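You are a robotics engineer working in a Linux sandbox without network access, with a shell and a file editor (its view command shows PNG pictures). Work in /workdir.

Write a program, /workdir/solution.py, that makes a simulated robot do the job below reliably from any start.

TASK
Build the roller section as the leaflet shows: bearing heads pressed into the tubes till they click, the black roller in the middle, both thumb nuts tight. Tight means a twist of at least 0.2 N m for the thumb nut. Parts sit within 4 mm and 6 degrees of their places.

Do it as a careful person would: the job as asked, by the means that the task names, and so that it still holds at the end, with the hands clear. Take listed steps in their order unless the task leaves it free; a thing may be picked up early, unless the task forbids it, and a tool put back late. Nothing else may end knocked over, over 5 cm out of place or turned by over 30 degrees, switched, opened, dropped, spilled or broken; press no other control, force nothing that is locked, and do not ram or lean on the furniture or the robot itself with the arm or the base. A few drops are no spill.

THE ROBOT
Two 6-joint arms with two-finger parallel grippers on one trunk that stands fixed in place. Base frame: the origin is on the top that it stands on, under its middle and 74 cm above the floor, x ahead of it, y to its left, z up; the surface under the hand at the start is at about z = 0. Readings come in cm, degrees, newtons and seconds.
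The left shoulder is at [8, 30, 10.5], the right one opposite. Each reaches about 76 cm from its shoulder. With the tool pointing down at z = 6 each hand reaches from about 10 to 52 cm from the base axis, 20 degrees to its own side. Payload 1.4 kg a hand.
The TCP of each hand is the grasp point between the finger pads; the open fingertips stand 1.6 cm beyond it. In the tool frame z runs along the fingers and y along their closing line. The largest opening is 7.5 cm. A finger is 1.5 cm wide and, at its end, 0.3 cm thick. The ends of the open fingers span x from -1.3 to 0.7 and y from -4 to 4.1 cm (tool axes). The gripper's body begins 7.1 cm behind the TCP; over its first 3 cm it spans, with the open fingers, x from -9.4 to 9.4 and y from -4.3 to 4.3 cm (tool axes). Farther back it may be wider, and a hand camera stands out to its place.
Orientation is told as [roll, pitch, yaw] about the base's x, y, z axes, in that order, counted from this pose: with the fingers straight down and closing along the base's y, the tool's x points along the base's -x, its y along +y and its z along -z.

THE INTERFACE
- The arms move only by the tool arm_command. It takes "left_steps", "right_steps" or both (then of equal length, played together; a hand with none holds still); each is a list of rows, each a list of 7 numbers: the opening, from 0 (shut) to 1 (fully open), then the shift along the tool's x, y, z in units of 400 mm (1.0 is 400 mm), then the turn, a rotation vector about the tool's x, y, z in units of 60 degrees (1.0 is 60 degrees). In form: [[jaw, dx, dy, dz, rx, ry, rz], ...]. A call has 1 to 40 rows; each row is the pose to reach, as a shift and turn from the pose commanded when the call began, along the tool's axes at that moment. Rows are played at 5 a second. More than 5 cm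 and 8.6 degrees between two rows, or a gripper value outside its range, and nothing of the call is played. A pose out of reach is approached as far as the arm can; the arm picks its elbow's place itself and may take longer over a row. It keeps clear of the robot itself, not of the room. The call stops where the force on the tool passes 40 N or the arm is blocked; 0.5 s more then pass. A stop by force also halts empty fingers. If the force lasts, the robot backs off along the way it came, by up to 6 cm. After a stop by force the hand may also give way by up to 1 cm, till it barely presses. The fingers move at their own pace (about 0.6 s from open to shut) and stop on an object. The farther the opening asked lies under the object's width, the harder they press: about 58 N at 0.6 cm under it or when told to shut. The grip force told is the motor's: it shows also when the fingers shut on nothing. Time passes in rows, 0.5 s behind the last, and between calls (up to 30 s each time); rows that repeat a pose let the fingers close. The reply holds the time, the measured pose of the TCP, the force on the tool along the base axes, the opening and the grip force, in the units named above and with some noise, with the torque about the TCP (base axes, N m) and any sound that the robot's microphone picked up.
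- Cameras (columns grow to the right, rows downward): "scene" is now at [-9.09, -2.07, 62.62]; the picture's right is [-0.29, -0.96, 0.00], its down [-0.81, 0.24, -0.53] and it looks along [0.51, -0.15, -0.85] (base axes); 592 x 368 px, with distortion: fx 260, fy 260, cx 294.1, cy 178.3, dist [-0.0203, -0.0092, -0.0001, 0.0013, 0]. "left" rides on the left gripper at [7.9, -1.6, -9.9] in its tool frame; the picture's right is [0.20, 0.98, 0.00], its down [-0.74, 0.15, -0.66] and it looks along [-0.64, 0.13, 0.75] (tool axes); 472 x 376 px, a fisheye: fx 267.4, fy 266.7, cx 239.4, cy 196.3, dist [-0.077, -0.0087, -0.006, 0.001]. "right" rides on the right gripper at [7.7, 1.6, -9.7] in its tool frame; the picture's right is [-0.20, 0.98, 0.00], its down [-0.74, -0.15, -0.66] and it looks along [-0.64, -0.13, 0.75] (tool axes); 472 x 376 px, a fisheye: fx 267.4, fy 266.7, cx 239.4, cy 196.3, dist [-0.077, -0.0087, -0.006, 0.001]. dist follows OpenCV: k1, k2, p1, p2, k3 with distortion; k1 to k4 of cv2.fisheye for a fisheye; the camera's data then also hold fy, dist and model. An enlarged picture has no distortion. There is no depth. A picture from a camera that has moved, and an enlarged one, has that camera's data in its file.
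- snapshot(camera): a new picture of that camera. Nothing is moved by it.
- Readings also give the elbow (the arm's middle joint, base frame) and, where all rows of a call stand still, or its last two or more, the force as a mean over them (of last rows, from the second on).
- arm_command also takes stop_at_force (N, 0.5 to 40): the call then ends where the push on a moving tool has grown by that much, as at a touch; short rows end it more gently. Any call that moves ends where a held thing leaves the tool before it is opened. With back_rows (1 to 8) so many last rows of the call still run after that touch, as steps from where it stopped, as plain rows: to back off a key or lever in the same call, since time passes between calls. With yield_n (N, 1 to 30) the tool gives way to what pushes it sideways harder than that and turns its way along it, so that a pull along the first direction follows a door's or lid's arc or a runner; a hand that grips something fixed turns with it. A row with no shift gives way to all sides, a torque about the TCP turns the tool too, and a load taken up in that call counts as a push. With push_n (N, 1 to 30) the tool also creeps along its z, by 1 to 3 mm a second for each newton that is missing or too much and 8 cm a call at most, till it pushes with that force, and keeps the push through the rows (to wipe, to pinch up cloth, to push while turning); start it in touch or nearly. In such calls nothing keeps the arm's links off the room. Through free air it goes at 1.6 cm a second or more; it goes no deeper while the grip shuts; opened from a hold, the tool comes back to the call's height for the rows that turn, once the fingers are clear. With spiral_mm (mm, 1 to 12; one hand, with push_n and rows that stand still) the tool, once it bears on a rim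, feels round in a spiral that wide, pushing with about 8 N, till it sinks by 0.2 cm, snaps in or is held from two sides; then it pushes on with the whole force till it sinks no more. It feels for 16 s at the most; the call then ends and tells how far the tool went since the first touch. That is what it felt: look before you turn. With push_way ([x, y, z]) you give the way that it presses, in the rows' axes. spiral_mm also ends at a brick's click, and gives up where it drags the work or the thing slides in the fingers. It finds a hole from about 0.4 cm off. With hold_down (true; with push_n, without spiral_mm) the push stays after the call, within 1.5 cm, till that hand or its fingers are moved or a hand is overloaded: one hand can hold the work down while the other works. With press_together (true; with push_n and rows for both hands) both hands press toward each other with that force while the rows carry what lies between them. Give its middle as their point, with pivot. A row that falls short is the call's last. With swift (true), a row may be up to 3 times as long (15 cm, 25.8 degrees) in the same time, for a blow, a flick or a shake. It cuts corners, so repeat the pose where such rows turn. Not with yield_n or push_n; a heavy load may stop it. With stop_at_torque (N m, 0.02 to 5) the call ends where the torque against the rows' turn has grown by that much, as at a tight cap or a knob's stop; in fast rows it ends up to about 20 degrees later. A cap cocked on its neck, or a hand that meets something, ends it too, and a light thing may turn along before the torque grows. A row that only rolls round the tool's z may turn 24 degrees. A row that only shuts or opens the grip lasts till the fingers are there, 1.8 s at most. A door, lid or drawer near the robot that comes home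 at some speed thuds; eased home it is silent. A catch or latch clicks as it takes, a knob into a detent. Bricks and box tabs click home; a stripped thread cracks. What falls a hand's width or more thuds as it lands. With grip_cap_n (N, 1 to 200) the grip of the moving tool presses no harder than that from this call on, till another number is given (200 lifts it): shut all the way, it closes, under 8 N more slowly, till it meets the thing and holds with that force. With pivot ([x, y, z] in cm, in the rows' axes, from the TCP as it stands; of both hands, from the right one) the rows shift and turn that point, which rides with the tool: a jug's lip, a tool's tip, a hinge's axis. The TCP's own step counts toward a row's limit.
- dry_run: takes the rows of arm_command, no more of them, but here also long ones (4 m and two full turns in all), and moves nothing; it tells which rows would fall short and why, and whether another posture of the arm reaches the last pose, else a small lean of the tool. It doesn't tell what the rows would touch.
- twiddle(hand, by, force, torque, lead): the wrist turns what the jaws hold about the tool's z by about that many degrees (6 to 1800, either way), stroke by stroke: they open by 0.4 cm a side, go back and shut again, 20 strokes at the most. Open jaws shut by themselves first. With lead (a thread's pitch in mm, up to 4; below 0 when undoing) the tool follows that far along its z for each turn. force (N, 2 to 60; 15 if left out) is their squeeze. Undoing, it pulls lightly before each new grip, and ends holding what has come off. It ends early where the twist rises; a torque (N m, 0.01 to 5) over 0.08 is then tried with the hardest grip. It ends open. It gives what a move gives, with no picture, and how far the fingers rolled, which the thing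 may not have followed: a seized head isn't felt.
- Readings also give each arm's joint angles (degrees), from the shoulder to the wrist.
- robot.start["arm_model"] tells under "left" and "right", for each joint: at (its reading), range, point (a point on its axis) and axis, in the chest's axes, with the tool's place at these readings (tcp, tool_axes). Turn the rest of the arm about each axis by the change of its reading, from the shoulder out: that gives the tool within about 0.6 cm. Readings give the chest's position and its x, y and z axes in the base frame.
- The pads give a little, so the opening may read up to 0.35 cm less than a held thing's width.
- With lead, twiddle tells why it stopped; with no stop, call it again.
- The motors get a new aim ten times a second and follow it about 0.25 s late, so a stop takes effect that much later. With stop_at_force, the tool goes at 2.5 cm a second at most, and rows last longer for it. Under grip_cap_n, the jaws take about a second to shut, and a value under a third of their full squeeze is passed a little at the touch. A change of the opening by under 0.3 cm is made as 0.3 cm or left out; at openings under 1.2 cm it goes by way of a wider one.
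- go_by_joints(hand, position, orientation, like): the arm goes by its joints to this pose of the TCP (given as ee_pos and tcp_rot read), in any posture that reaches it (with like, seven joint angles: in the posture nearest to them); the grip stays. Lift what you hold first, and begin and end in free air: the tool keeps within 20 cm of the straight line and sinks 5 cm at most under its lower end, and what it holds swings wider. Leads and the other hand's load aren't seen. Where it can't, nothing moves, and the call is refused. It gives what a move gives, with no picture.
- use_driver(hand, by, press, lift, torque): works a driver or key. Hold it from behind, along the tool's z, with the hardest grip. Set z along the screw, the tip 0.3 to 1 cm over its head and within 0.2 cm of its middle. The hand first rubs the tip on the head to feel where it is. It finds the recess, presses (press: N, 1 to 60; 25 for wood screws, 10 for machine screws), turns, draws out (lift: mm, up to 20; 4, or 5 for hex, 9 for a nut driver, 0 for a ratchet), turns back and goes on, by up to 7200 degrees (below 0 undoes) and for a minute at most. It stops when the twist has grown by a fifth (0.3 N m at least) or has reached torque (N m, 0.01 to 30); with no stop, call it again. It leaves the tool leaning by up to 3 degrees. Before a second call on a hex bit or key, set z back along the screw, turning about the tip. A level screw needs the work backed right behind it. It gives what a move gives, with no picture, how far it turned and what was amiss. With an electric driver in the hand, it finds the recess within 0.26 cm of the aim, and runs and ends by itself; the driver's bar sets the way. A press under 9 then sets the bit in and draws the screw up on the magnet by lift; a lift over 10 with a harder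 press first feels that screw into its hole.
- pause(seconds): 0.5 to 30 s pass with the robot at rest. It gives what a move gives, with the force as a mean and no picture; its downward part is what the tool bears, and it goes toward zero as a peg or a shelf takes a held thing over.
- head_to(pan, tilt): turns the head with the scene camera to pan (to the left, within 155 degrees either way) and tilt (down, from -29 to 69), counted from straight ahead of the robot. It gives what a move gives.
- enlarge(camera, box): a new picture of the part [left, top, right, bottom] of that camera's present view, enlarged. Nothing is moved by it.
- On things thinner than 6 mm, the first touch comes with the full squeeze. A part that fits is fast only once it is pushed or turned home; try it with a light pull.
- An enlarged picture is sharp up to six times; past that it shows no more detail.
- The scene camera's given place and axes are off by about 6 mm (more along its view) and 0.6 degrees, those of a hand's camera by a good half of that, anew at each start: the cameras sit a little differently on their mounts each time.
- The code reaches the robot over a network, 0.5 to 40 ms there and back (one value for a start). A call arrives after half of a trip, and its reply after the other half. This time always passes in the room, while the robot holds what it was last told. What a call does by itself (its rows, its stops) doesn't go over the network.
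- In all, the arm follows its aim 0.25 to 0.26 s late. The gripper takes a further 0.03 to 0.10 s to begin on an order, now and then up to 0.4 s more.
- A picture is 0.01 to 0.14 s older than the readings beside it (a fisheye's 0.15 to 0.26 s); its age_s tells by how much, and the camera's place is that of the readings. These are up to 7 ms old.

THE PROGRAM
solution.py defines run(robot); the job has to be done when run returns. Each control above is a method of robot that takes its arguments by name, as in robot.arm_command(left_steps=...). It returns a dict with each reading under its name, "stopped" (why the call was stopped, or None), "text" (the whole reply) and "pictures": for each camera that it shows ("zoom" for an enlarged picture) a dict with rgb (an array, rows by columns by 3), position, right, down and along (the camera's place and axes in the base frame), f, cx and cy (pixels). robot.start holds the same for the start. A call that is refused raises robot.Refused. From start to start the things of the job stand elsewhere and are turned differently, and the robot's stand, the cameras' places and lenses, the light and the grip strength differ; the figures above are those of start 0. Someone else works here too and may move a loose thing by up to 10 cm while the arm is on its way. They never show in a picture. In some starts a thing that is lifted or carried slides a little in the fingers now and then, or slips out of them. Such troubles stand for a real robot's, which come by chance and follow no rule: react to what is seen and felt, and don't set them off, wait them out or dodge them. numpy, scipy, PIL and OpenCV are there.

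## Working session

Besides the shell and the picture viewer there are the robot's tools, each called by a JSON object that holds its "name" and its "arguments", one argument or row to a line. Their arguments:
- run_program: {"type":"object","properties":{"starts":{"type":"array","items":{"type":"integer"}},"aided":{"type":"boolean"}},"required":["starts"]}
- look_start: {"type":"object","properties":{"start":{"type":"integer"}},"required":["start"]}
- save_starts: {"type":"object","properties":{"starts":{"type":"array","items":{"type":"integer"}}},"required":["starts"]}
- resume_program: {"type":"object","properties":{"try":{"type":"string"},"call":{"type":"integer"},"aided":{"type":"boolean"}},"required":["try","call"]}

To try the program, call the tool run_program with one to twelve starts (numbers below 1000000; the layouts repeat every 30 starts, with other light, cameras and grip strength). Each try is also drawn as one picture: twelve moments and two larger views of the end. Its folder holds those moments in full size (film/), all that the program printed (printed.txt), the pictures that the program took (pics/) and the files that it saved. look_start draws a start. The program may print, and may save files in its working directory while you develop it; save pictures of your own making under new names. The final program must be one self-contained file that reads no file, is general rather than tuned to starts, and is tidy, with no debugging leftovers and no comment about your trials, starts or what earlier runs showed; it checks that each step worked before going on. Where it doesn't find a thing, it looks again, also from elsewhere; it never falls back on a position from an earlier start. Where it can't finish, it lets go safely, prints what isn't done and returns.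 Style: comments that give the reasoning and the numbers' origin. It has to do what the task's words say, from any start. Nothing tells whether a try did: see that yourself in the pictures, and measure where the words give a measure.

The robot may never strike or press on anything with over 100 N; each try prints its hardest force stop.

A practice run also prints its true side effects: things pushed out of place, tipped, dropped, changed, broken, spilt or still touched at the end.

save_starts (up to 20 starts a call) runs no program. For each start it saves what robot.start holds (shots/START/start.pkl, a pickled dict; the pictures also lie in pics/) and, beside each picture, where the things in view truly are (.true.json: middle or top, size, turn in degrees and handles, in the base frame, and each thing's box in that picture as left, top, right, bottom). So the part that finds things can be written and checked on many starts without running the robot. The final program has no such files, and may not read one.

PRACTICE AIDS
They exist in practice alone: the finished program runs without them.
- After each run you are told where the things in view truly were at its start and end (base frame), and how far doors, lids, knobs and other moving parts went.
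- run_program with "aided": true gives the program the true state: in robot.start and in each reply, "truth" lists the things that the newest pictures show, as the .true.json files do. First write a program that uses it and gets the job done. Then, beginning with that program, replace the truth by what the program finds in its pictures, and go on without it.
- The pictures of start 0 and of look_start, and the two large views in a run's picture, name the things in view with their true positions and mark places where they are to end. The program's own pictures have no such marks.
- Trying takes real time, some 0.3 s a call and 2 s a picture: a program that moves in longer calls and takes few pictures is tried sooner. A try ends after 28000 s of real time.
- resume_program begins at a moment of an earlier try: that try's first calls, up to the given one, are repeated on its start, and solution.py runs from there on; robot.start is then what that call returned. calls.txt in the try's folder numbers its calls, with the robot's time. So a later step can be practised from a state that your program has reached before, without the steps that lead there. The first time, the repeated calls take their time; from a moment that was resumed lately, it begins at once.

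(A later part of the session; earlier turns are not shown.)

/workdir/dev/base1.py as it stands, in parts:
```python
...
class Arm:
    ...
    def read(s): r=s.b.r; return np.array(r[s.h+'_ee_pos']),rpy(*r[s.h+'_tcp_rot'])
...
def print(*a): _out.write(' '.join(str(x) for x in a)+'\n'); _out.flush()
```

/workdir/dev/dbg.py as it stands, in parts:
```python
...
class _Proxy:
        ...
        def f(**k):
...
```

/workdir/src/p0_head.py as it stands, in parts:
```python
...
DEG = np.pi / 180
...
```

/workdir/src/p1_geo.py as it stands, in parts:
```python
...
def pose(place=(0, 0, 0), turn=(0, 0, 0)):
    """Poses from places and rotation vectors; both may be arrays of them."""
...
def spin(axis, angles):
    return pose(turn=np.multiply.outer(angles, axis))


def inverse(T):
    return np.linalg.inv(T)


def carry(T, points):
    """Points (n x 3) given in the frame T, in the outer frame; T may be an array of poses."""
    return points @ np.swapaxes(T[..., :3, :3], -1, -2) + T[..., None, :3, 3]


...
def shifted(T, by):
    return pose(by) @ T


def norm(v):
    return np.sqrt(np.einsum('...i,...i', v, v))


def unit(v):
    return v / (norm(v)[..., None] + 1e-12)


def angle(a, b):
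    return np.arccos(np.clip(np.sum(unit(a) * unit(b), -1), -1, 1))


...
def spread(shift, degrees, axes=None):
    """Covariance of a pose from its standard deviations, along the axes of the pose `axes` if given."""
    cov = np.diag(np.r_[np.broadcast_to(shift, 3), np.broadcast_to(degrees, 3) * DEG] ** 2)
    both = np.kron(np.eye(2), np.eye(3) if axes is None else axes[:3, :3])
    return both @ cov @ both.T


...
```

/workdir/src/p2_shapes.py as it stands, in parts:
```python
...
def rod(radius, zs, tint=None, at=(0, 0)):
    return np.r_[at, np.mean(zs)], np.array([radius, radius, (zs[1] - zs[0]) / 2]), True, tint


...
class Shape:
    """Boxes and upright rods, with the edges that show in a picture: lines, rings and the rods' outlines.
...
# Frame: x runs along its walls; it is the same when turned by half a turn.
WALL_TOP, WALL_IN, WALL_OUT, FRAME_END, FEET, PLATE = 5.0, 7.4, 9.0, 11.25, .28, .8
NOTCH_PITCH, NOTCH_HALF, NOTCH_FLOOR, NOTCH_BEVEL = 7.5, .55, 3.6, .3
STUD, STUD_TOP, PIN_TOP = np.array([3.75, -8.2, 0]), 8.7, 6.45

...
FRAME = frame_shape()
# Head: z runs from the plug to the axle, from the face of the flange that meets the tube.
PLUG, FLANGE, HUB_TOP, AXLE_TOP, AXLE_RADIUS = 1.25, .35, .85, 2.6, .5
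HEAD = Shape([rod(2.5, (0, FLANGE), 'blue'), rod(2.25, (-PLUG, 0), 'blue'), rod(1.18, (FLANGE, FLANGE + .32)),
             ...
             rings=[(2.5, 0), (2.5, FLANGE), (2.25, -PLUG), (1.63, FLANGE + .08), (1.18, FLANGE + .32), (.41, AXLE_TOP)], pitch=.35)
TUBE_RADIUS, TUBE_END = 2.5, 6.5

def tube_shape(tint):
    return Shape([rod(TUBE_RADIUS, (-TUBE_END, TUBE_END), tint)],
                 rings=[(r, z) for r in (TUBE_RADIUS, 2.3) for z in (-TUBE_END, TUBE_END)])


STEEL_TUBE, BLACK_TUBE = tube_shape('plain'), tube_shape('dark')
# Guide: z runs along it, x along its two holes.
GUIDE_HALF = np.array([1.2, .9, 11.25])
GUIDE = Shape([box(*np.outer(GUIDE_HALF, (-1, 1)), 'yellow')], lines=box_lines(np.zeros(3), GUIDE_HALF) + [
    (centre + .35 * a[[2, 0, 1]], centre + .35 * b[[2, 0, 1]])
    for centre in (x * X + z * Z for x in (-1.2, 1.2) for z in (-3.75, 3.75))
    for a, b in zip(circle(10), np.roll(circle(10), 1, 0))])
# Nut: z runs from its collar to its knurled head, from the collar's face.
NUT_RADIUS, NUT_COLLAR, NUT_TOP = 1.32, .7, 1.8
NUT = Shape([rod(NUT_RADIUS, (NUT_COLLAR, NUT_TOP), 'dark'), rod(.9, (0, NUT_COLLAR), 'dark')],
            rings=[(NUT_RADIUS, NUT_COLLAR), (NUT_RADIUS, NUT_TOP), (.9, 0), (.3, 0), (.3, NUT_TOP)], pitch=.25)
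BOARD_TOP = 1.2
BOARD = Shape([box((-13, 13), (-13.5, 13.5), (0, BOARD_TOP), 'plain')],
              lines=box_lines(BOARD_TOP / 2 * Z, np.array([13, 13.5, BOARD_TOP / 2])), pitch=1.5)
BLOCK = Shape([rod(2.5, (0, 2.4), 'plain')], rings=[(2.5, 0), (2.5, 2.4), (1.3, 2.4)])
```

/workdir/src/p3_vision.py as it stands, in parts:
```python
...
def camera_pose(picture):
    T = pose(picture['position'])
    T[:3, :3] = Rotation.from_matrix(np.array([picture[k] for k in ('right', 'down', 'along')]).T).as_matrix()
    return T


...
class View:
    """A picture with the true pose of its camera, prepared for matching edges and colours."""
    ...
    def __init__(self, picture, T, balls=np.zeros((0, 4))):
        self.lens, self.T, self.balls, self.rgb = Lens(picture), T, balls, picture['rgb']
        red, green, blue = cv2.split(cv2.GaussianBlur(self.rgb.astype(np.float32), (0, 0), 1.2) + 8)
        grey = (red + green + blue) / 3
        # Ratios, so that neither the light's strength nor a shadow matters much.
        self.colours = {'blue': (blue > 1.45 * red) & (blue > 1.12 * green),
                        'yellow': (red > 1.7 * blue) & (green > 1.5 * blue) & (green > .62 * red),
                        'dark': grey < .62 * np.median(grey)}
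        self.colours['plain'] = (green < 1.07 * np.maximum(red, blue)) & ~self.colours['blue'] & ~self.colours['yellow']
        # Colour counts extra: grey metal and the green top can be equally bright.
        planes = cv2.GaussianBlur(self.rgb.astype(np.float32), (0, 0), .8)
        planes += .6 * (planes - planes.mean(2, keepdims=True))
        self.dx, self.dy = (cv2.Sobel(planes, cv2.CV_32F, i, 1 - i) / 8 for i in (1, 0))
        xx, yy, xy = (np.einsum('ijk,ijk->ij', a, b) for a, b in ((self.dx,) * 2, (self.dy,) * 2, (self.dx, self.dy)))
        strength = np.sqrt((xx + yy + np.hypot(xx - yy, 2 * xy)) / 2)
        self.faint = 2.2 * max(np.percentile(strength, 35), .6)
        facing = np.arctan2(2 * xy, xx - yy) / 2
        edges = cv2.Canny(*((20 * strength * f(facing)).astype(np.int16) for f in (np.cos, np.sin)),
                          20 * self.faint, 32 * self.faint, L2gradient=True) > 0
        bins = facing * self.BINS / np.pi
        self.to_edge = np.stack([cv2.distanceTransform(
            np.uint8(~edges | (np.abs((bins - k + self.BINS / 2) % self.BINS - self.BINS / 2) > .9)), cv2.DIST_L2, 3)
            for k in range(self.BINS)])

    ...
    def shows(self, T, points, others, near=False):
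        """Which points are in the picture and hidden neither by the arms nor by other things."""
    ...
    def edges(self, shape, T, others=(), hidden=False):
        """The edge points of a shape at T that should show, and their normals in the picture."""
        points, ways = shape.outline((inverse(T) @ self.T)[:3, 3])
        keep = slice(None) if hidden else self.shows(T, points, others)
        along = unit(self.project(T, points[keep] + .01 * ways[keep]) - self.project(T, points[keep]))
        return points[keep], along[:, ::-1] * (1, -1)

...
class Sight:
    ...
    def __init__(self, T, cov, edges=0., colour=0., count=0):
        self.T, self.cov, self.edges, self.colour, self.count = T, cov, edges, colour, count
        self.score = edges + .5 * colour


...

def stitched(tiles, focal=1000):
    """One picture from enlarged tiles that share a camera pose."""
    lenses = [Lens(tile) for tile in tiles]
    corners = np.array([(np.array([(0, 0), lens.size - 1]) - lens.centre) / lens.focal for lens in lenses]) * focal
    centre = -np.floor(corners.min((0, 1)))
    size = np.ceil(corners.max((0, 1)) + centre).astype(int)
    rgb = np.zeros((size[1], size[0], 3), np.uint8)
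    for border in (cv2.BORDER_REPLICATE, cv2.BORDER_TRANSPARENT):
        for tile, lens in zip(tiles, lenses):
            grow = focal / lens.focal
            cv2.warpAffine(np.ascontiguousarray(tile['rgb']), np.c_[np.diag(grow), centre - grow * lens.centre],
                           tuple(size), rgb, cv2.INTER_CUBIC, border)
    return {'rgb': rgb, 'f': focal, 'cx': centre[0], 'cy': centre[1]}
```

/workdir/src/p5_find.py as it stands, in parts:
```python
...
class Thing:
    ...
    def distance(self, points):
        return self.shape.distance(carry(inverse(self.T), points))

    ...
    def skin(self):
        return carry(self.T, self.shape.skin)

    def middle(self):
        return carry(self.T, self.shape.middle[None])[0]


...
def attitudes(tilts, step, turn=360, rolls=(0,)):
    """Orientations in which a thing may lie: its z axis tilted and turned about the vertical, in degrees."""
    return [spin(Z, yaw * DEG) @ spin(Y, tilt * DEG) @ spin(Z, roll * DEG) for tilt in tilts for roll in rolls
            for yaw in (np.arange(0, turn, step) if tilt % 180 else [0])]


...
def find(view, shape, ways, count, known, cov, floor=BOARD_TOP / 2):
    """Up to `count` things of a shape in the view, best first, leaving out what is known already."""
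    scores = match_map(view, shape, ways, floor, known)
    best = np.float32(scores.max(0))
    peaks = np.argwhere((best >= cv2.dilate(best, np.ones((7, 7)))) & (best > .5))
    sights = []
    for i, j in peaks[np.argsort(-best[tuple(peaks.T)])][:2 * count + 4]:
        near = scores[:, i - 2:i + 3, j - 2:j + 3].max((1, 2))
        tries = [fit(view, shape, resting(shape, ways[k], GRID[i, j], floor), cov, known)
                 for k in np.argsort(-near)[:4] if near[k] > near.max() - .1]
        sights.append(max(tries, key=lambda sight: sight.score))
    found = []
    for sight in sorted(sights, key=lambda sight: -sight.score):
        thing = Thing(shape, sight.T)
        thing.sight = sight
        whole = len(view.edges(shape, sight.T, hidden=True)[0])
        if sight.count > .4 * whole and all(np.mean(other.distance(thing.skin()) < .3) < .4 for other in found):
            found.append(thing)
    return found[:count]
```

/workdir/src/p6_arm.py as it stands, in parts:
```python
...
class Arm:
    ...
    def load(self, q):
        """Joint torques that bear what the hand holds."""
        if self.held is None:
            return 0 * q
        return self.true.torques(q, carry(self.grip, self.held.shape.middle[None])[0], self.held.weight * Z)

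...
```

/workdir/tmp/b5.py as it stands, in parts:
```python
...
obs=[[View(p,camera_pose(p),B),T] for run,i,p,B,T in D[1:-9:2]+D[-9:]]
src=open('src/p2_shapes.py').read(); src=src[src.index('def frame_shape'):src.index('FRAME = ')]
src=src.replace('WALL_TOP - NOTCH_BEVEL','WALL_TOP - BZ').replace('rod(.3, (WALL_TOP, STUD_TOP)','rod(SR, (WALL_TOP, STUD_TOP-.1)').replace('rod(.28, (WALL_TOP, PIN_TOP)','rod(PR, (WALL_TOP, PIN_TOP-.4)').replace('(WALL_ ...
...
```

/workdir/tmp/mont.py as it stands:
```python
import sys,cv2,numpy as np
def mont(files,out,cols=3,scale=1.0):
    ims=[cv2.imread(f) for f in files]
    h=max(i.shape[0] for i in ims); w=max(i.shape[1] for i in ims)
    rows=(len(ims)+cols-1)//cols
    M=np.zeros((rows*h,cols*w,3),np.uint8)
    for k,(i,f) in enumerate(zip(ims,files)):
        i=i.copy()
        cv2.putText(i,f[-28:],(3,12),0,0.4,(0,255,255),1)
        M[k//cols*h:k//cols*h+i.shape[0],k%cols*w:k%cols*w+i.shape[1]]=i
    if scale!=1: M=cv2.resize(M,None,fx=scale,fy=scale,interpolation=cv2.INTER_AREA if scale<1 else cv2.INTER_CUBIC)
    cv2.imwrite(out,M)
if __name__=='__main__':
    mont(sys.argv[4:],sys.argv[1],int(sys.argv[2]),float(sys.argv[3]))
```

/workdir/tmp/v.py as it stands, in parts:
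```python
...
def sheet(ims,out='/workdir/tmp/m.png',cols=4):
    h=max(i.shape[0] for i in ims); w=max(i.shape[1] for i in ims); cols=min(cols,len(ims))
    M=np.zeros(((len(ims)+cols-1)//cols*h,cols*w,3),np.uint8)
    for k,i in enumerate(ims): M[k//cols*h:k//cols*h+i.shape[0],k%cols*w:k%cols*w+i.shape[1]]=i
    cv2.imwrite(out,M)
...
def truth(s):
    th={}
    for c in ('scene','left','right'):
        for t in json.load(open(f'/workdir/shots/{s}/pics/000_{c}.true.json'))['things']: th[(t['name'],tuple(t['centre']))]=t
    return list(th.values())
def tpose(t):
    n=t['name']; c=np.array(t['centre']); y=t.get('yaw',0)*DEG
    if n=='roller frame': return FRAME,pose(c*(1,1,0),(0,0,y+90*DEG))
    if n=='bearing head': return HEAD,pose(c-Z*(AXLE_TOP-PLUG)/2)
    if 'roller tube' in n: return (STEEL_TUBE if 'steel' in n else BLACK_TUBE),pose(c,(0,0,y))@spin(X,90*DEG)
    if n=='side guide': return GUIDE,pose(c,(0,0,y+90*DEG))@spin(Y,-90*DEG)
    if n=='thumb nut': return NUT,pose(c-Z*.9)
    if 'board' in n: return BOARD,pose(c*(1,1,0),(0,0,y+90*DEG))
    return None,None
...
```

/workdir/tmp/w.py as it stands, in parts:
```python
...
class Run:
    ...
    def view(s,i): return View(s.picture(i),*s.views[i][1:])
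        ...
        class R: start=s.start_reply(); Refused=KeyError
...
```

View /workdir/tmp/m.png

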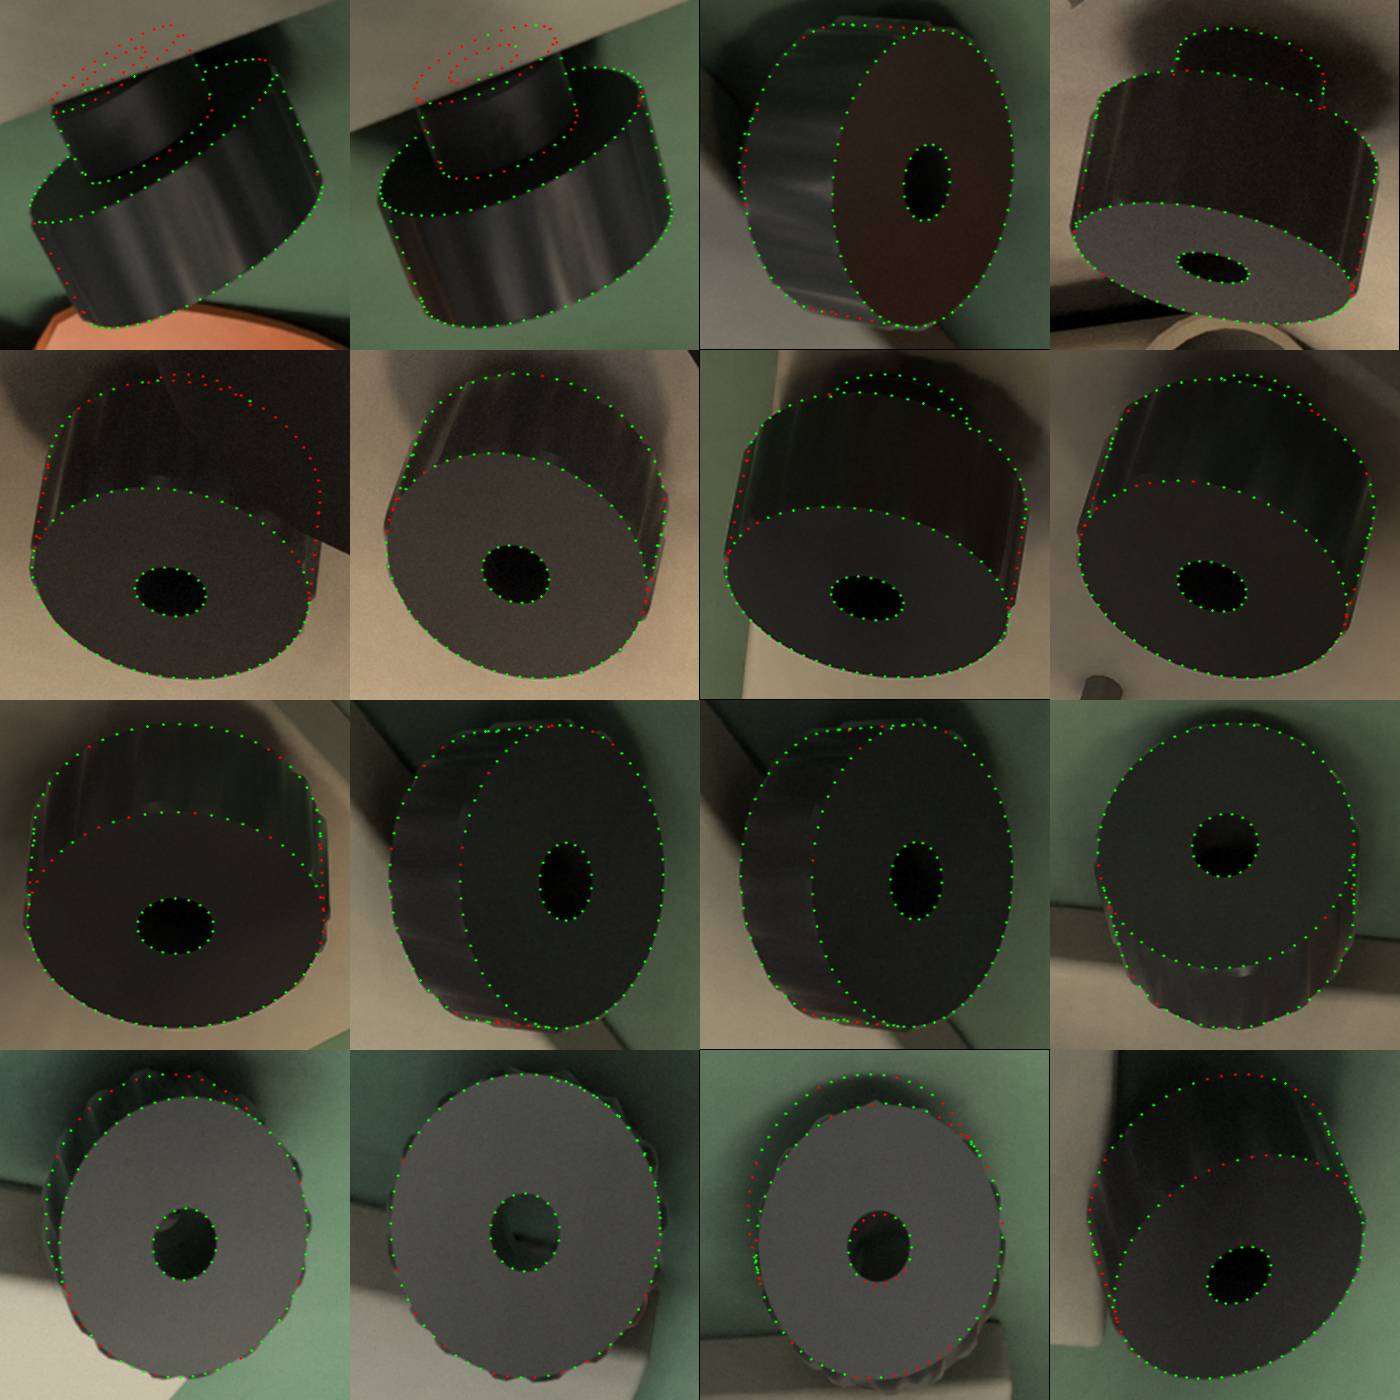

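```bash
cd /workdir; python tmp/mont.py tmp/m.png 1 0.62 runs/013_start{0,17}/survey0.png; python -c "
import cv2; print(cv2.imread('runs/013_start0/survey0.png').shape)"
```

```text
(747, 2320, 3)
```

View /workdir/tmp/m.png

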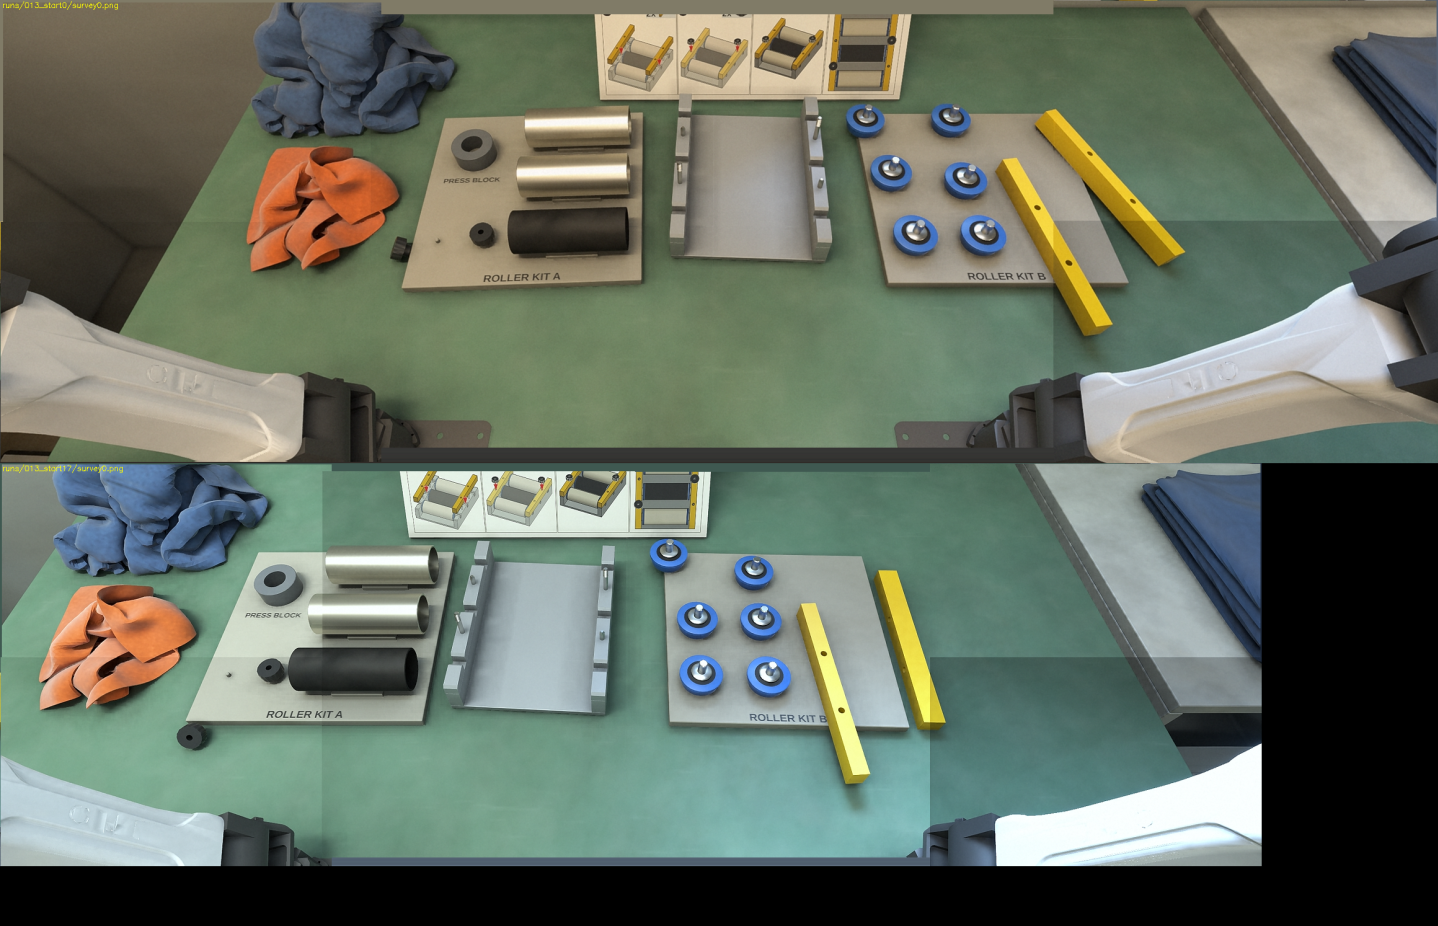

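```bash
cd /workdir; python - <<'E'
s=open('src/p3_vision.py').read()
a=s.index("    rgb = np.zeros((size[1], size[0], 3), np.uint8)")
s=s[:a]+'''    rgb, filled = np.zeros((size[1], size[0], 3), np.float32), np.zeros(size[::-1], bool)
    for tile, lens in zip(tiles, lenses):
        grow = focal / lens.focal
        warp = np.c_[np.diag(grow), centre - grow * lens.centre], tuple(size), None
        layer = cv2.warpAffine(np.float32(tile['rgb']), *warp, cv2.INTER_CUBIC, cv2.BORDER_REPLICATE)
        inside = cv2.warpAffine(np.ones(lens.size[::-1], np.uint8), *warp, cv2.INTER_NEAREST) > 0
        if (inside & filled).any():     # each tile has its own exposure
            layer *= np.median((rgb[inside & filled] + 1) / (layer[inside & filled] + 1))
        rgb[~filled] = layer[~filled]
        filled |= inside
    rgb *= 110 / np.median(rgb)
    return {'rgb': np.uint8(np.clip(rgb, 0, 255)), 'f': focal, 'cx': centre[0], 'cy': centre[1]}


'''
open('src/p3_vision.py','w').write(s)
s=open('src/p2_shapes.py').read()
s=s.replace("= 5.0, 7.4, 9.0, 11.25, .28, .8","= 4.9, 7.4, 9.0, 11.25, .18, .7").replace("= 7.5, .55, 3.6, .3","= 7.5, .55, 3.5, .3").replace("0]), 8.7, 6.45","0]), 8.6, 6.35")
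a=s.index("PLUG, FLANGE"); b=s.index("TUBE_RADIUS, TUBE_END")
s=s[:a]+'''PLUG, FLANGE, HUB_TOP, AXLE_TOP, AXLE_RADIUS = 1.4, .35, .8, 2.45, .5
HEAD = Shape([rod(2.5, (0, FLANGE), 'blue'), rod(2.24, (.2 - PLUG, 0), 'blue'), rod(2., (-PLUG, .2 - PLUG)),
              rod(1.2, (FLANGE, HUB_TOP - .1)), rod(AXLE_RADIUS, (HUB_TOP - .1, AXLE_TOP - .1))],
             rings=[(2.5, 0), (2.5, FLANGE), (2.02, -PLUG), (1.65, FLANGE + .06), (1.2, HUB_TOP - .1), (.4, AXLE_TOP)],
             pitch=.35)
'''+s[b:]
s=s.replace("(TUBE_RADIUS, 2.3)","(TUBE_RADIUS, 2.28)")
s=s.replace("1.32, .7, 1.8","1.31, .7, 1.8").replace("rod(.9, (0, NUT_COLLAR)","rod(.69, (0, NUT_COLLAR)").replace("(.9, 0), (.3, 0), (.3, NUT_TOP)","(.69, 0), (.34, 0), (.34, NUT_TOP)")
open('src/p2_shapes.py','w').write(s)
E
cat >> tmp/w.py <<'E'
def tiles_of(d,first=0,n=8):
    fs=sorted(glob.glob(d+'/pics/*_zoom.png'),key=lambda f:int(f.split('/')[-1].split('_')[0]))[first:first+n]
    return [dict(json.load(open(f[:-3]+'json')),rgb=cv2.imread(f)[...,::-1].copy()) for f in fs]
def surveys(names):
    for name in names:
        d=f'/workdir/runs/{name}'; t=tiles_of(d); R=Run(name); yield R.start,View(stitched(t),camera_pose(t[0]),R.views[0][2])
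SURVEYS=['013_start0','013_start2','013_start8','013_start14','013_start17','013_start18','012_start13']
E
cat > tmp/e4.py <<'E'
exec(open('/workdir/tmp/w.py').read())
ims=[]
for s,v in surveys(SURVEYS[:6]):
    m=np.zeros_like(v.rgb); m[v.colours['plain']]=(160,160,160); m[v.colours['dark']]=(0,0,255); m[v.colours['blue']]=(255,0,0); m[v.colours['yellow']]=(0,255,255)
    ims+=[cv2.resize(i[:560,250:1950],None,fx=.42,fy=.42,interpolation=cv2.INTER_AREA) for i in (v.rgb[...,::-1],m)]
sheet(ims,cols=2)
E
python tmp/e4.py
```

```text
(no output)
```

View /workdir/tmp/m.png

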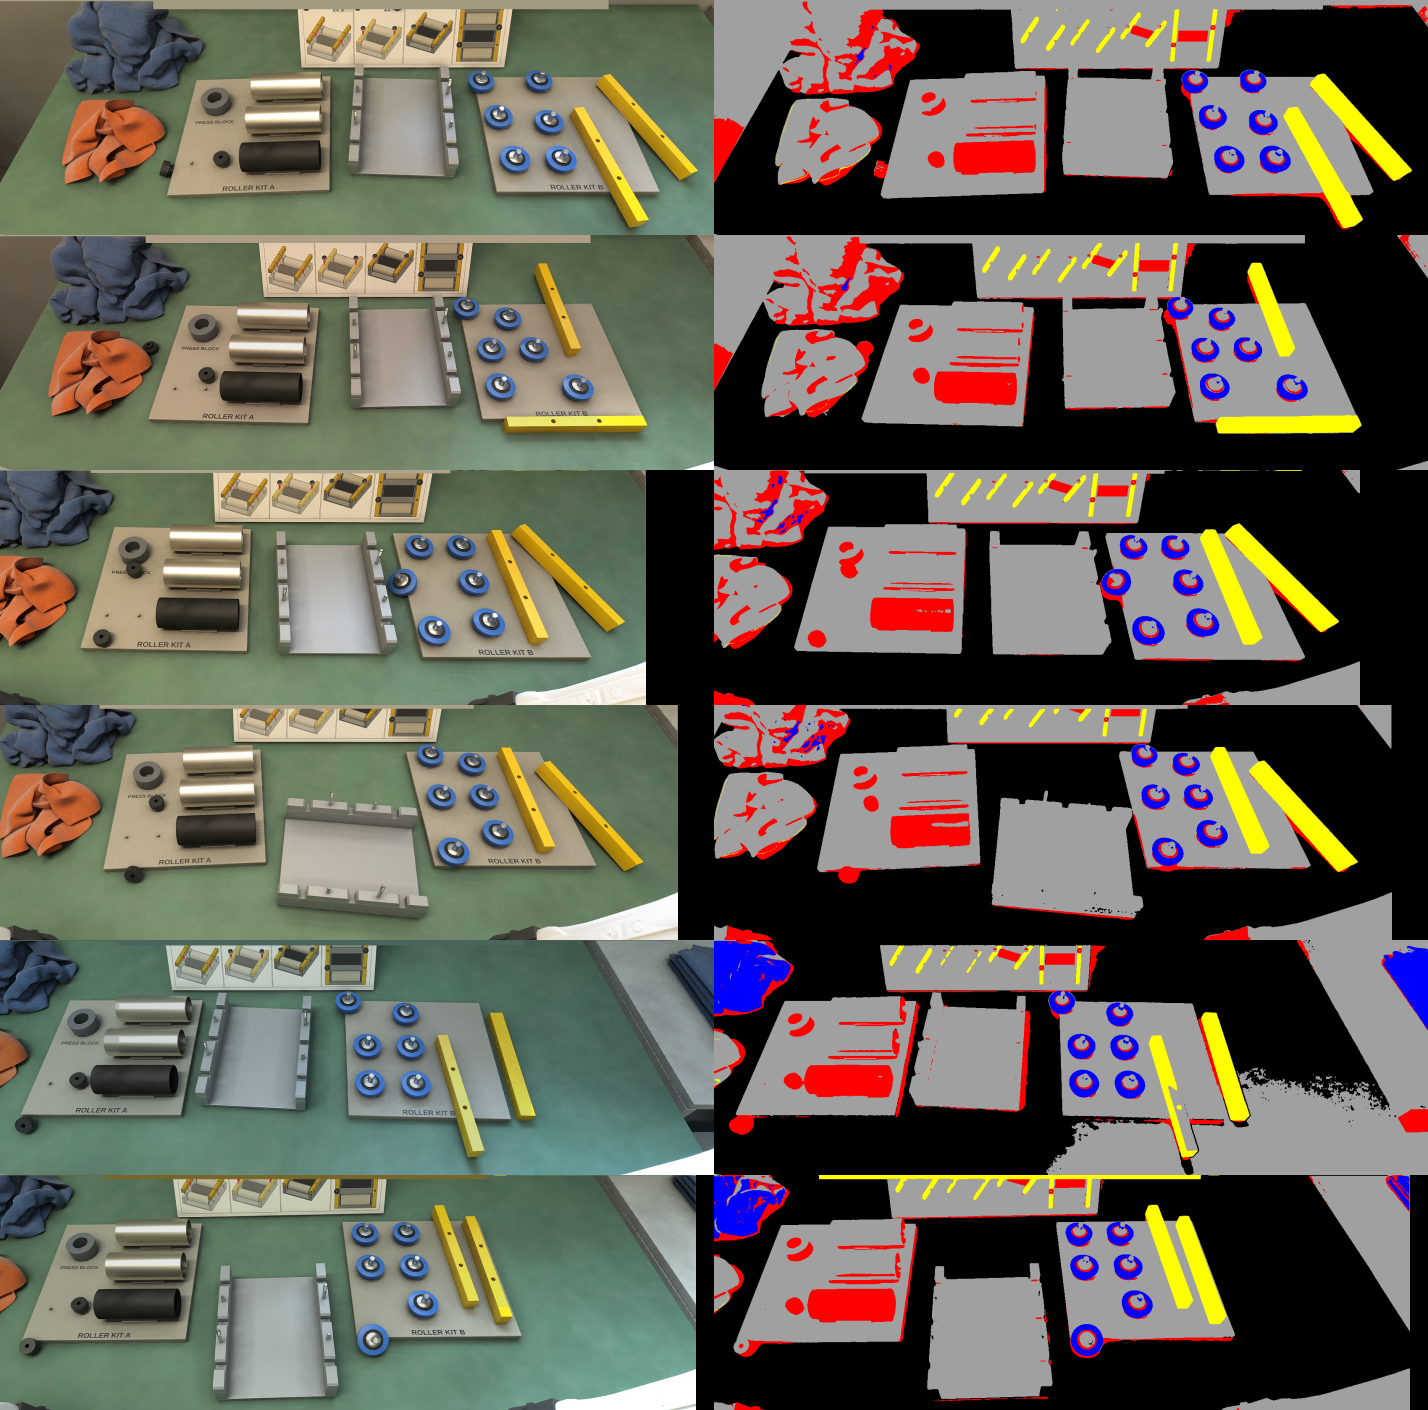

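```bash
cd /workdir; python - <<'E'
s=open('src/p3_vision.py').read()
s=s.replace("    rgb *= 110 / np.median(rgb)\n","    rgb *= TOP_COLOUR / np.median(rgb, (0, 1))      # the top fills most of it: this undoes the light's cast\n")
s=s.replace("def stitched(","TOP_COLOUR = np.array([98, 124, 100])\n\n\ndef stitched(")
s=s.replace("self.score = edges + .5 * colour","self.score = edges + .5 * min(colour, .8)")
open('src/p3_vision.py','w').write(s)
s=open('src/p2_shapes.py').read()
a=s.index("HEAD = Shape("); b=s.index("# Guide:")
s=s[:a]+'''HEAD_RODS = [(2.5, (0, FLANGE), 'blue'), (1.2, (FLANGE, HUB_TOP - .1), None), (AXLE_RADIUS, (HUB_TOP - .1, AXLE_TOP - .1), None)]
HEAD_RINGS = [(2.5, 0), (2.5, FLANGE), (1.65, FLANGE + .06), (1.2, HUB_TOP - .1), (.4, AXLE_TOP)]
HEAD = Shape([rod(*part) for part in HEAD_RODS] + [rod(2.24, (.2 - PLUG, 0), 'blue'), rod(2., (-PLUG, .2 - PLUG))],
             rings=HEAD_RINGS + [(2.02, -PLUG)], pitch=.35)
TUBE_RADIUS, TUBE_END = 2.5, 6.5


def roller_shape(tint, heads):
    """A tube with no head, with one at its +z end, or with two."""
    solids, rings = [rod(TUBE_RADIUS, (-TUBE_END, TUBE_END), tint)], []
    for end in (1, -1)[:heads]:
        solids += [rod(radius, np.sort(end * (TUBE_END + np.array(zs))), tint) for radius, zs, tint in HEAD_RODS]
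        rings += [(radius, end * (TUBE_END + z)) for radius, z in HEAD_RINGS]
    for end in (1, -1)[heads:]:
        rings += [(TUBE_RADIUS, end * TUBE_END), (2.28, end * TUBE_END)]
    return Shape(solids, rings, pitch=.45)


STEEL, BLACK = ([roller_shape(tint, heads) for heads in range(3)] for tint in ('pale', 'dark'))
'''+s[b:]
open('src/p2_shapes.py','w').write(s)
s=open('src/p3_vision.py').read()
s=s.replace("""        self.colours['plain'] = (green < 1.07 * np.maximum(red, blue)) & ~self.colours['blue'] & ~self.colours['yellow']
""","""        self.colours['top'] = green > 1.07 * np.maximum(red, blue)
        self.colours['plain'] = ~(self.colours['top'] | self.colours['blue'] | (red > 1.6 * blue))
        self.colours['pale'] = self.colours['plain'] & ~self.colours['dark']
""").replace("grey < .62 * np.median(grey)}","(grey < .7 * np.median(grey)) & (np.abs(red - blue) < .3 * grey)}")
s=s.replace("(red > 1.7 * blue) & (green > 1.5 * blue) & (green > .62 * red)","(red > 1.6 * blue) & (green > 1.4 * blue) & (green > .62 * red)")
open('src/p3_vision.py','w').write(s)
s=open('src/p5_find.py').read()
a=s.index("    found = []\n")
s=s[:a]+'''    found = []
    for sight in sorted(sights, key=lambda sight: -sight.score):
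        thing = Thing(shape, sight.T)
        thing.score = sight.score
        whole = len(view.edges(shape, sight.T, hidden=True)[0])
        # What fills the same part of the picture as a better match is the same thing.
        eye = view.T[:3, 3]
        if sight.count > .4 * whole and view.shows(np.eye(4), 2 * thing.skin() - eye, found).mean() > .5:
            found.append(thing)
    return found[:count]


def set_down(thing, eye, supports):
    """A picture tells a distance poorly: move the thing along the line of sight, up to 1.5 cm, till it rests."""
    ray = unit(thing.middle() - eye)
    points = carry(thing.T, np.vstack([thing.shape.points, thing.shape.skin]))
    for shift in np.arange(-1.5, 1.5, .05):
        moved = points + shift * ray
        if min(moved[:, 2].min(), *(support.distance(moved).min() for support in supports), 1) < .03:
            thing.T = shifted(thing.T, shift * ray)
            return


'''
s=s.replace("""        sights.append(max(tries""","""        sights.append(max(tries""")
open('src/p5_find.py','w').write(s)
E
sed -i 's/STEEL_TUBE if/STEEL[0] if/; s/else BLACK_TUBE/else BLACK[0]/' tmp/v.py
cat > tmp/e5.py <<'E'
exec(open('/workdir/tmp/w.py').read())
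for s,v in surveys(SURVEYS):
    known=[]; th=truth(s); print('=====',s); D=np.eye(4); boards=[]
    for name,shape,ways,n,cov,fl in (('roller frame',FRAME,[spin(Z,a*DEG) for a in range(0,180,3)],1,spread(.8,(.7,.7,2)),FEET),
        ('board',BOARD,[spin(Z,a*DEG) for a in range(0,180,3)],2,spread((.8,.8,.1),(.2,.2,2)),0),
        ('rubber',BLACK[0],attitudes((90,0),5,180),1,spread((.7,.7,.6),3),.6),('steel',STEEL[0],attitudes((90,0),5,180),2,spread((.7,.7,.6),3),.6),
        ('block',BLOCK,attitudes((0,),5),1,spread((.7,.7,.1),.3),1.2),
        ('guide',GUIDE,attitudes((90,),3,180,(0,90)),2,spread((.7,.7,.6),4),.6),('head',HEAD,attitudes((0,35,77,132,180),30),6,spread((.7,.7,.6),10),.6),
        ('nut',NUT,attitudes(range(0,181,30),30),2,spread((.7,.7,.6),12),.6)):
        t=time.time(); f=find(v,shape,ways,n+1,known,cov,fl)
        if shape is FRAME:
            T=f[0].T; F=pose(T[:3,3]*(1,1,0),Z*np.arctan2(T[1,0],T[0,0])); v.T=F@inverse(T)@v.T; f[0].T=F
            Ft=tpose([t for t in th if t['name']=='roller frame'][0])[1]; D=Ft[:3,3]-F[:3,3]
        o=[]
        for x in f:
            if shape not in(FRAME,BOARD,BLOCK): set_down(x,v.T[:3,3],boards)
            c=[t for t in th if name in t['name']]; m=x.middle()
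            if c and x in f[:n]:
                tt=min(c,key=lambda t:norm(np.array(t['centre'])-m)); e=m+D-tt['centre']; o.append(f"{x.score:.2f} {e.round(1)} t{angle(x.T[:3,2],Z)/DEG:.0f}/{tt['tilt']}")
            else: o.append(f'!{x.score:.2f} {m.round(0)}')
        print(name[:6],round(time.time()-t,1),'; '.join(o))
        if shape is BOARD: boards=f[:n]
        else: known+=f[:n]
E
python tmp/e5.py
```

```text
===== 0
roller 14.1 1.15 [ 0.  0. -0.] t0/0; !0.70 [34. 17.  4.]
board 7.7 1.19 [ 0.2 -0.  -1.6] t0/0; 1.02 [-0.1 -0.1 -0.1] t0/0
rubber 2.5 1.34 [ 0.2  0.  -0.4] t90/90; !0.96 [32. 12.  4.]
steel 2.5 1.29 [ 0.2 -0.  -0.3] t90/90; 1.28 [ 0.2 -0.  -0.3] t90/90
block 0.9 !1.17 [43. 27.  3.]; !0.77 [ 30. -26.   2.]
guide 4.4 1.39 [-0.1 -0.  -0.1] t90/0; 1.37 [-0.2 -0.1 -0. ] t86/10; !0.73 [43.  1.  1.]Traceback (most recent call last):
  File "/workdir/tmp/e5.py", line 10, in <module>
    t=time.time(); f=find(v,shape,ways,n+1,known,cov,fl)
                     ~~~~^^^^^^^^^^^^^^^^^^^^^^^^^^^^^^^
  File "/workdir/src/p5_find.py", line 76, in find
    scores = match_map(view, shape, ways, floor, known)
  File "/workdir/src/p5_find.py", line 70, in match_map
    scores[k, i:i + side, j:j + side] += weight * windows[np.array(layers)[pick], *cells.T].mean(0)
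                                                  ~~~~~~~^^^^^^^^^^^^^^^^^^^^^^^^^^^^^^^^^^
IndexError: arrays used as indices must be of integer (or boolean) type
```

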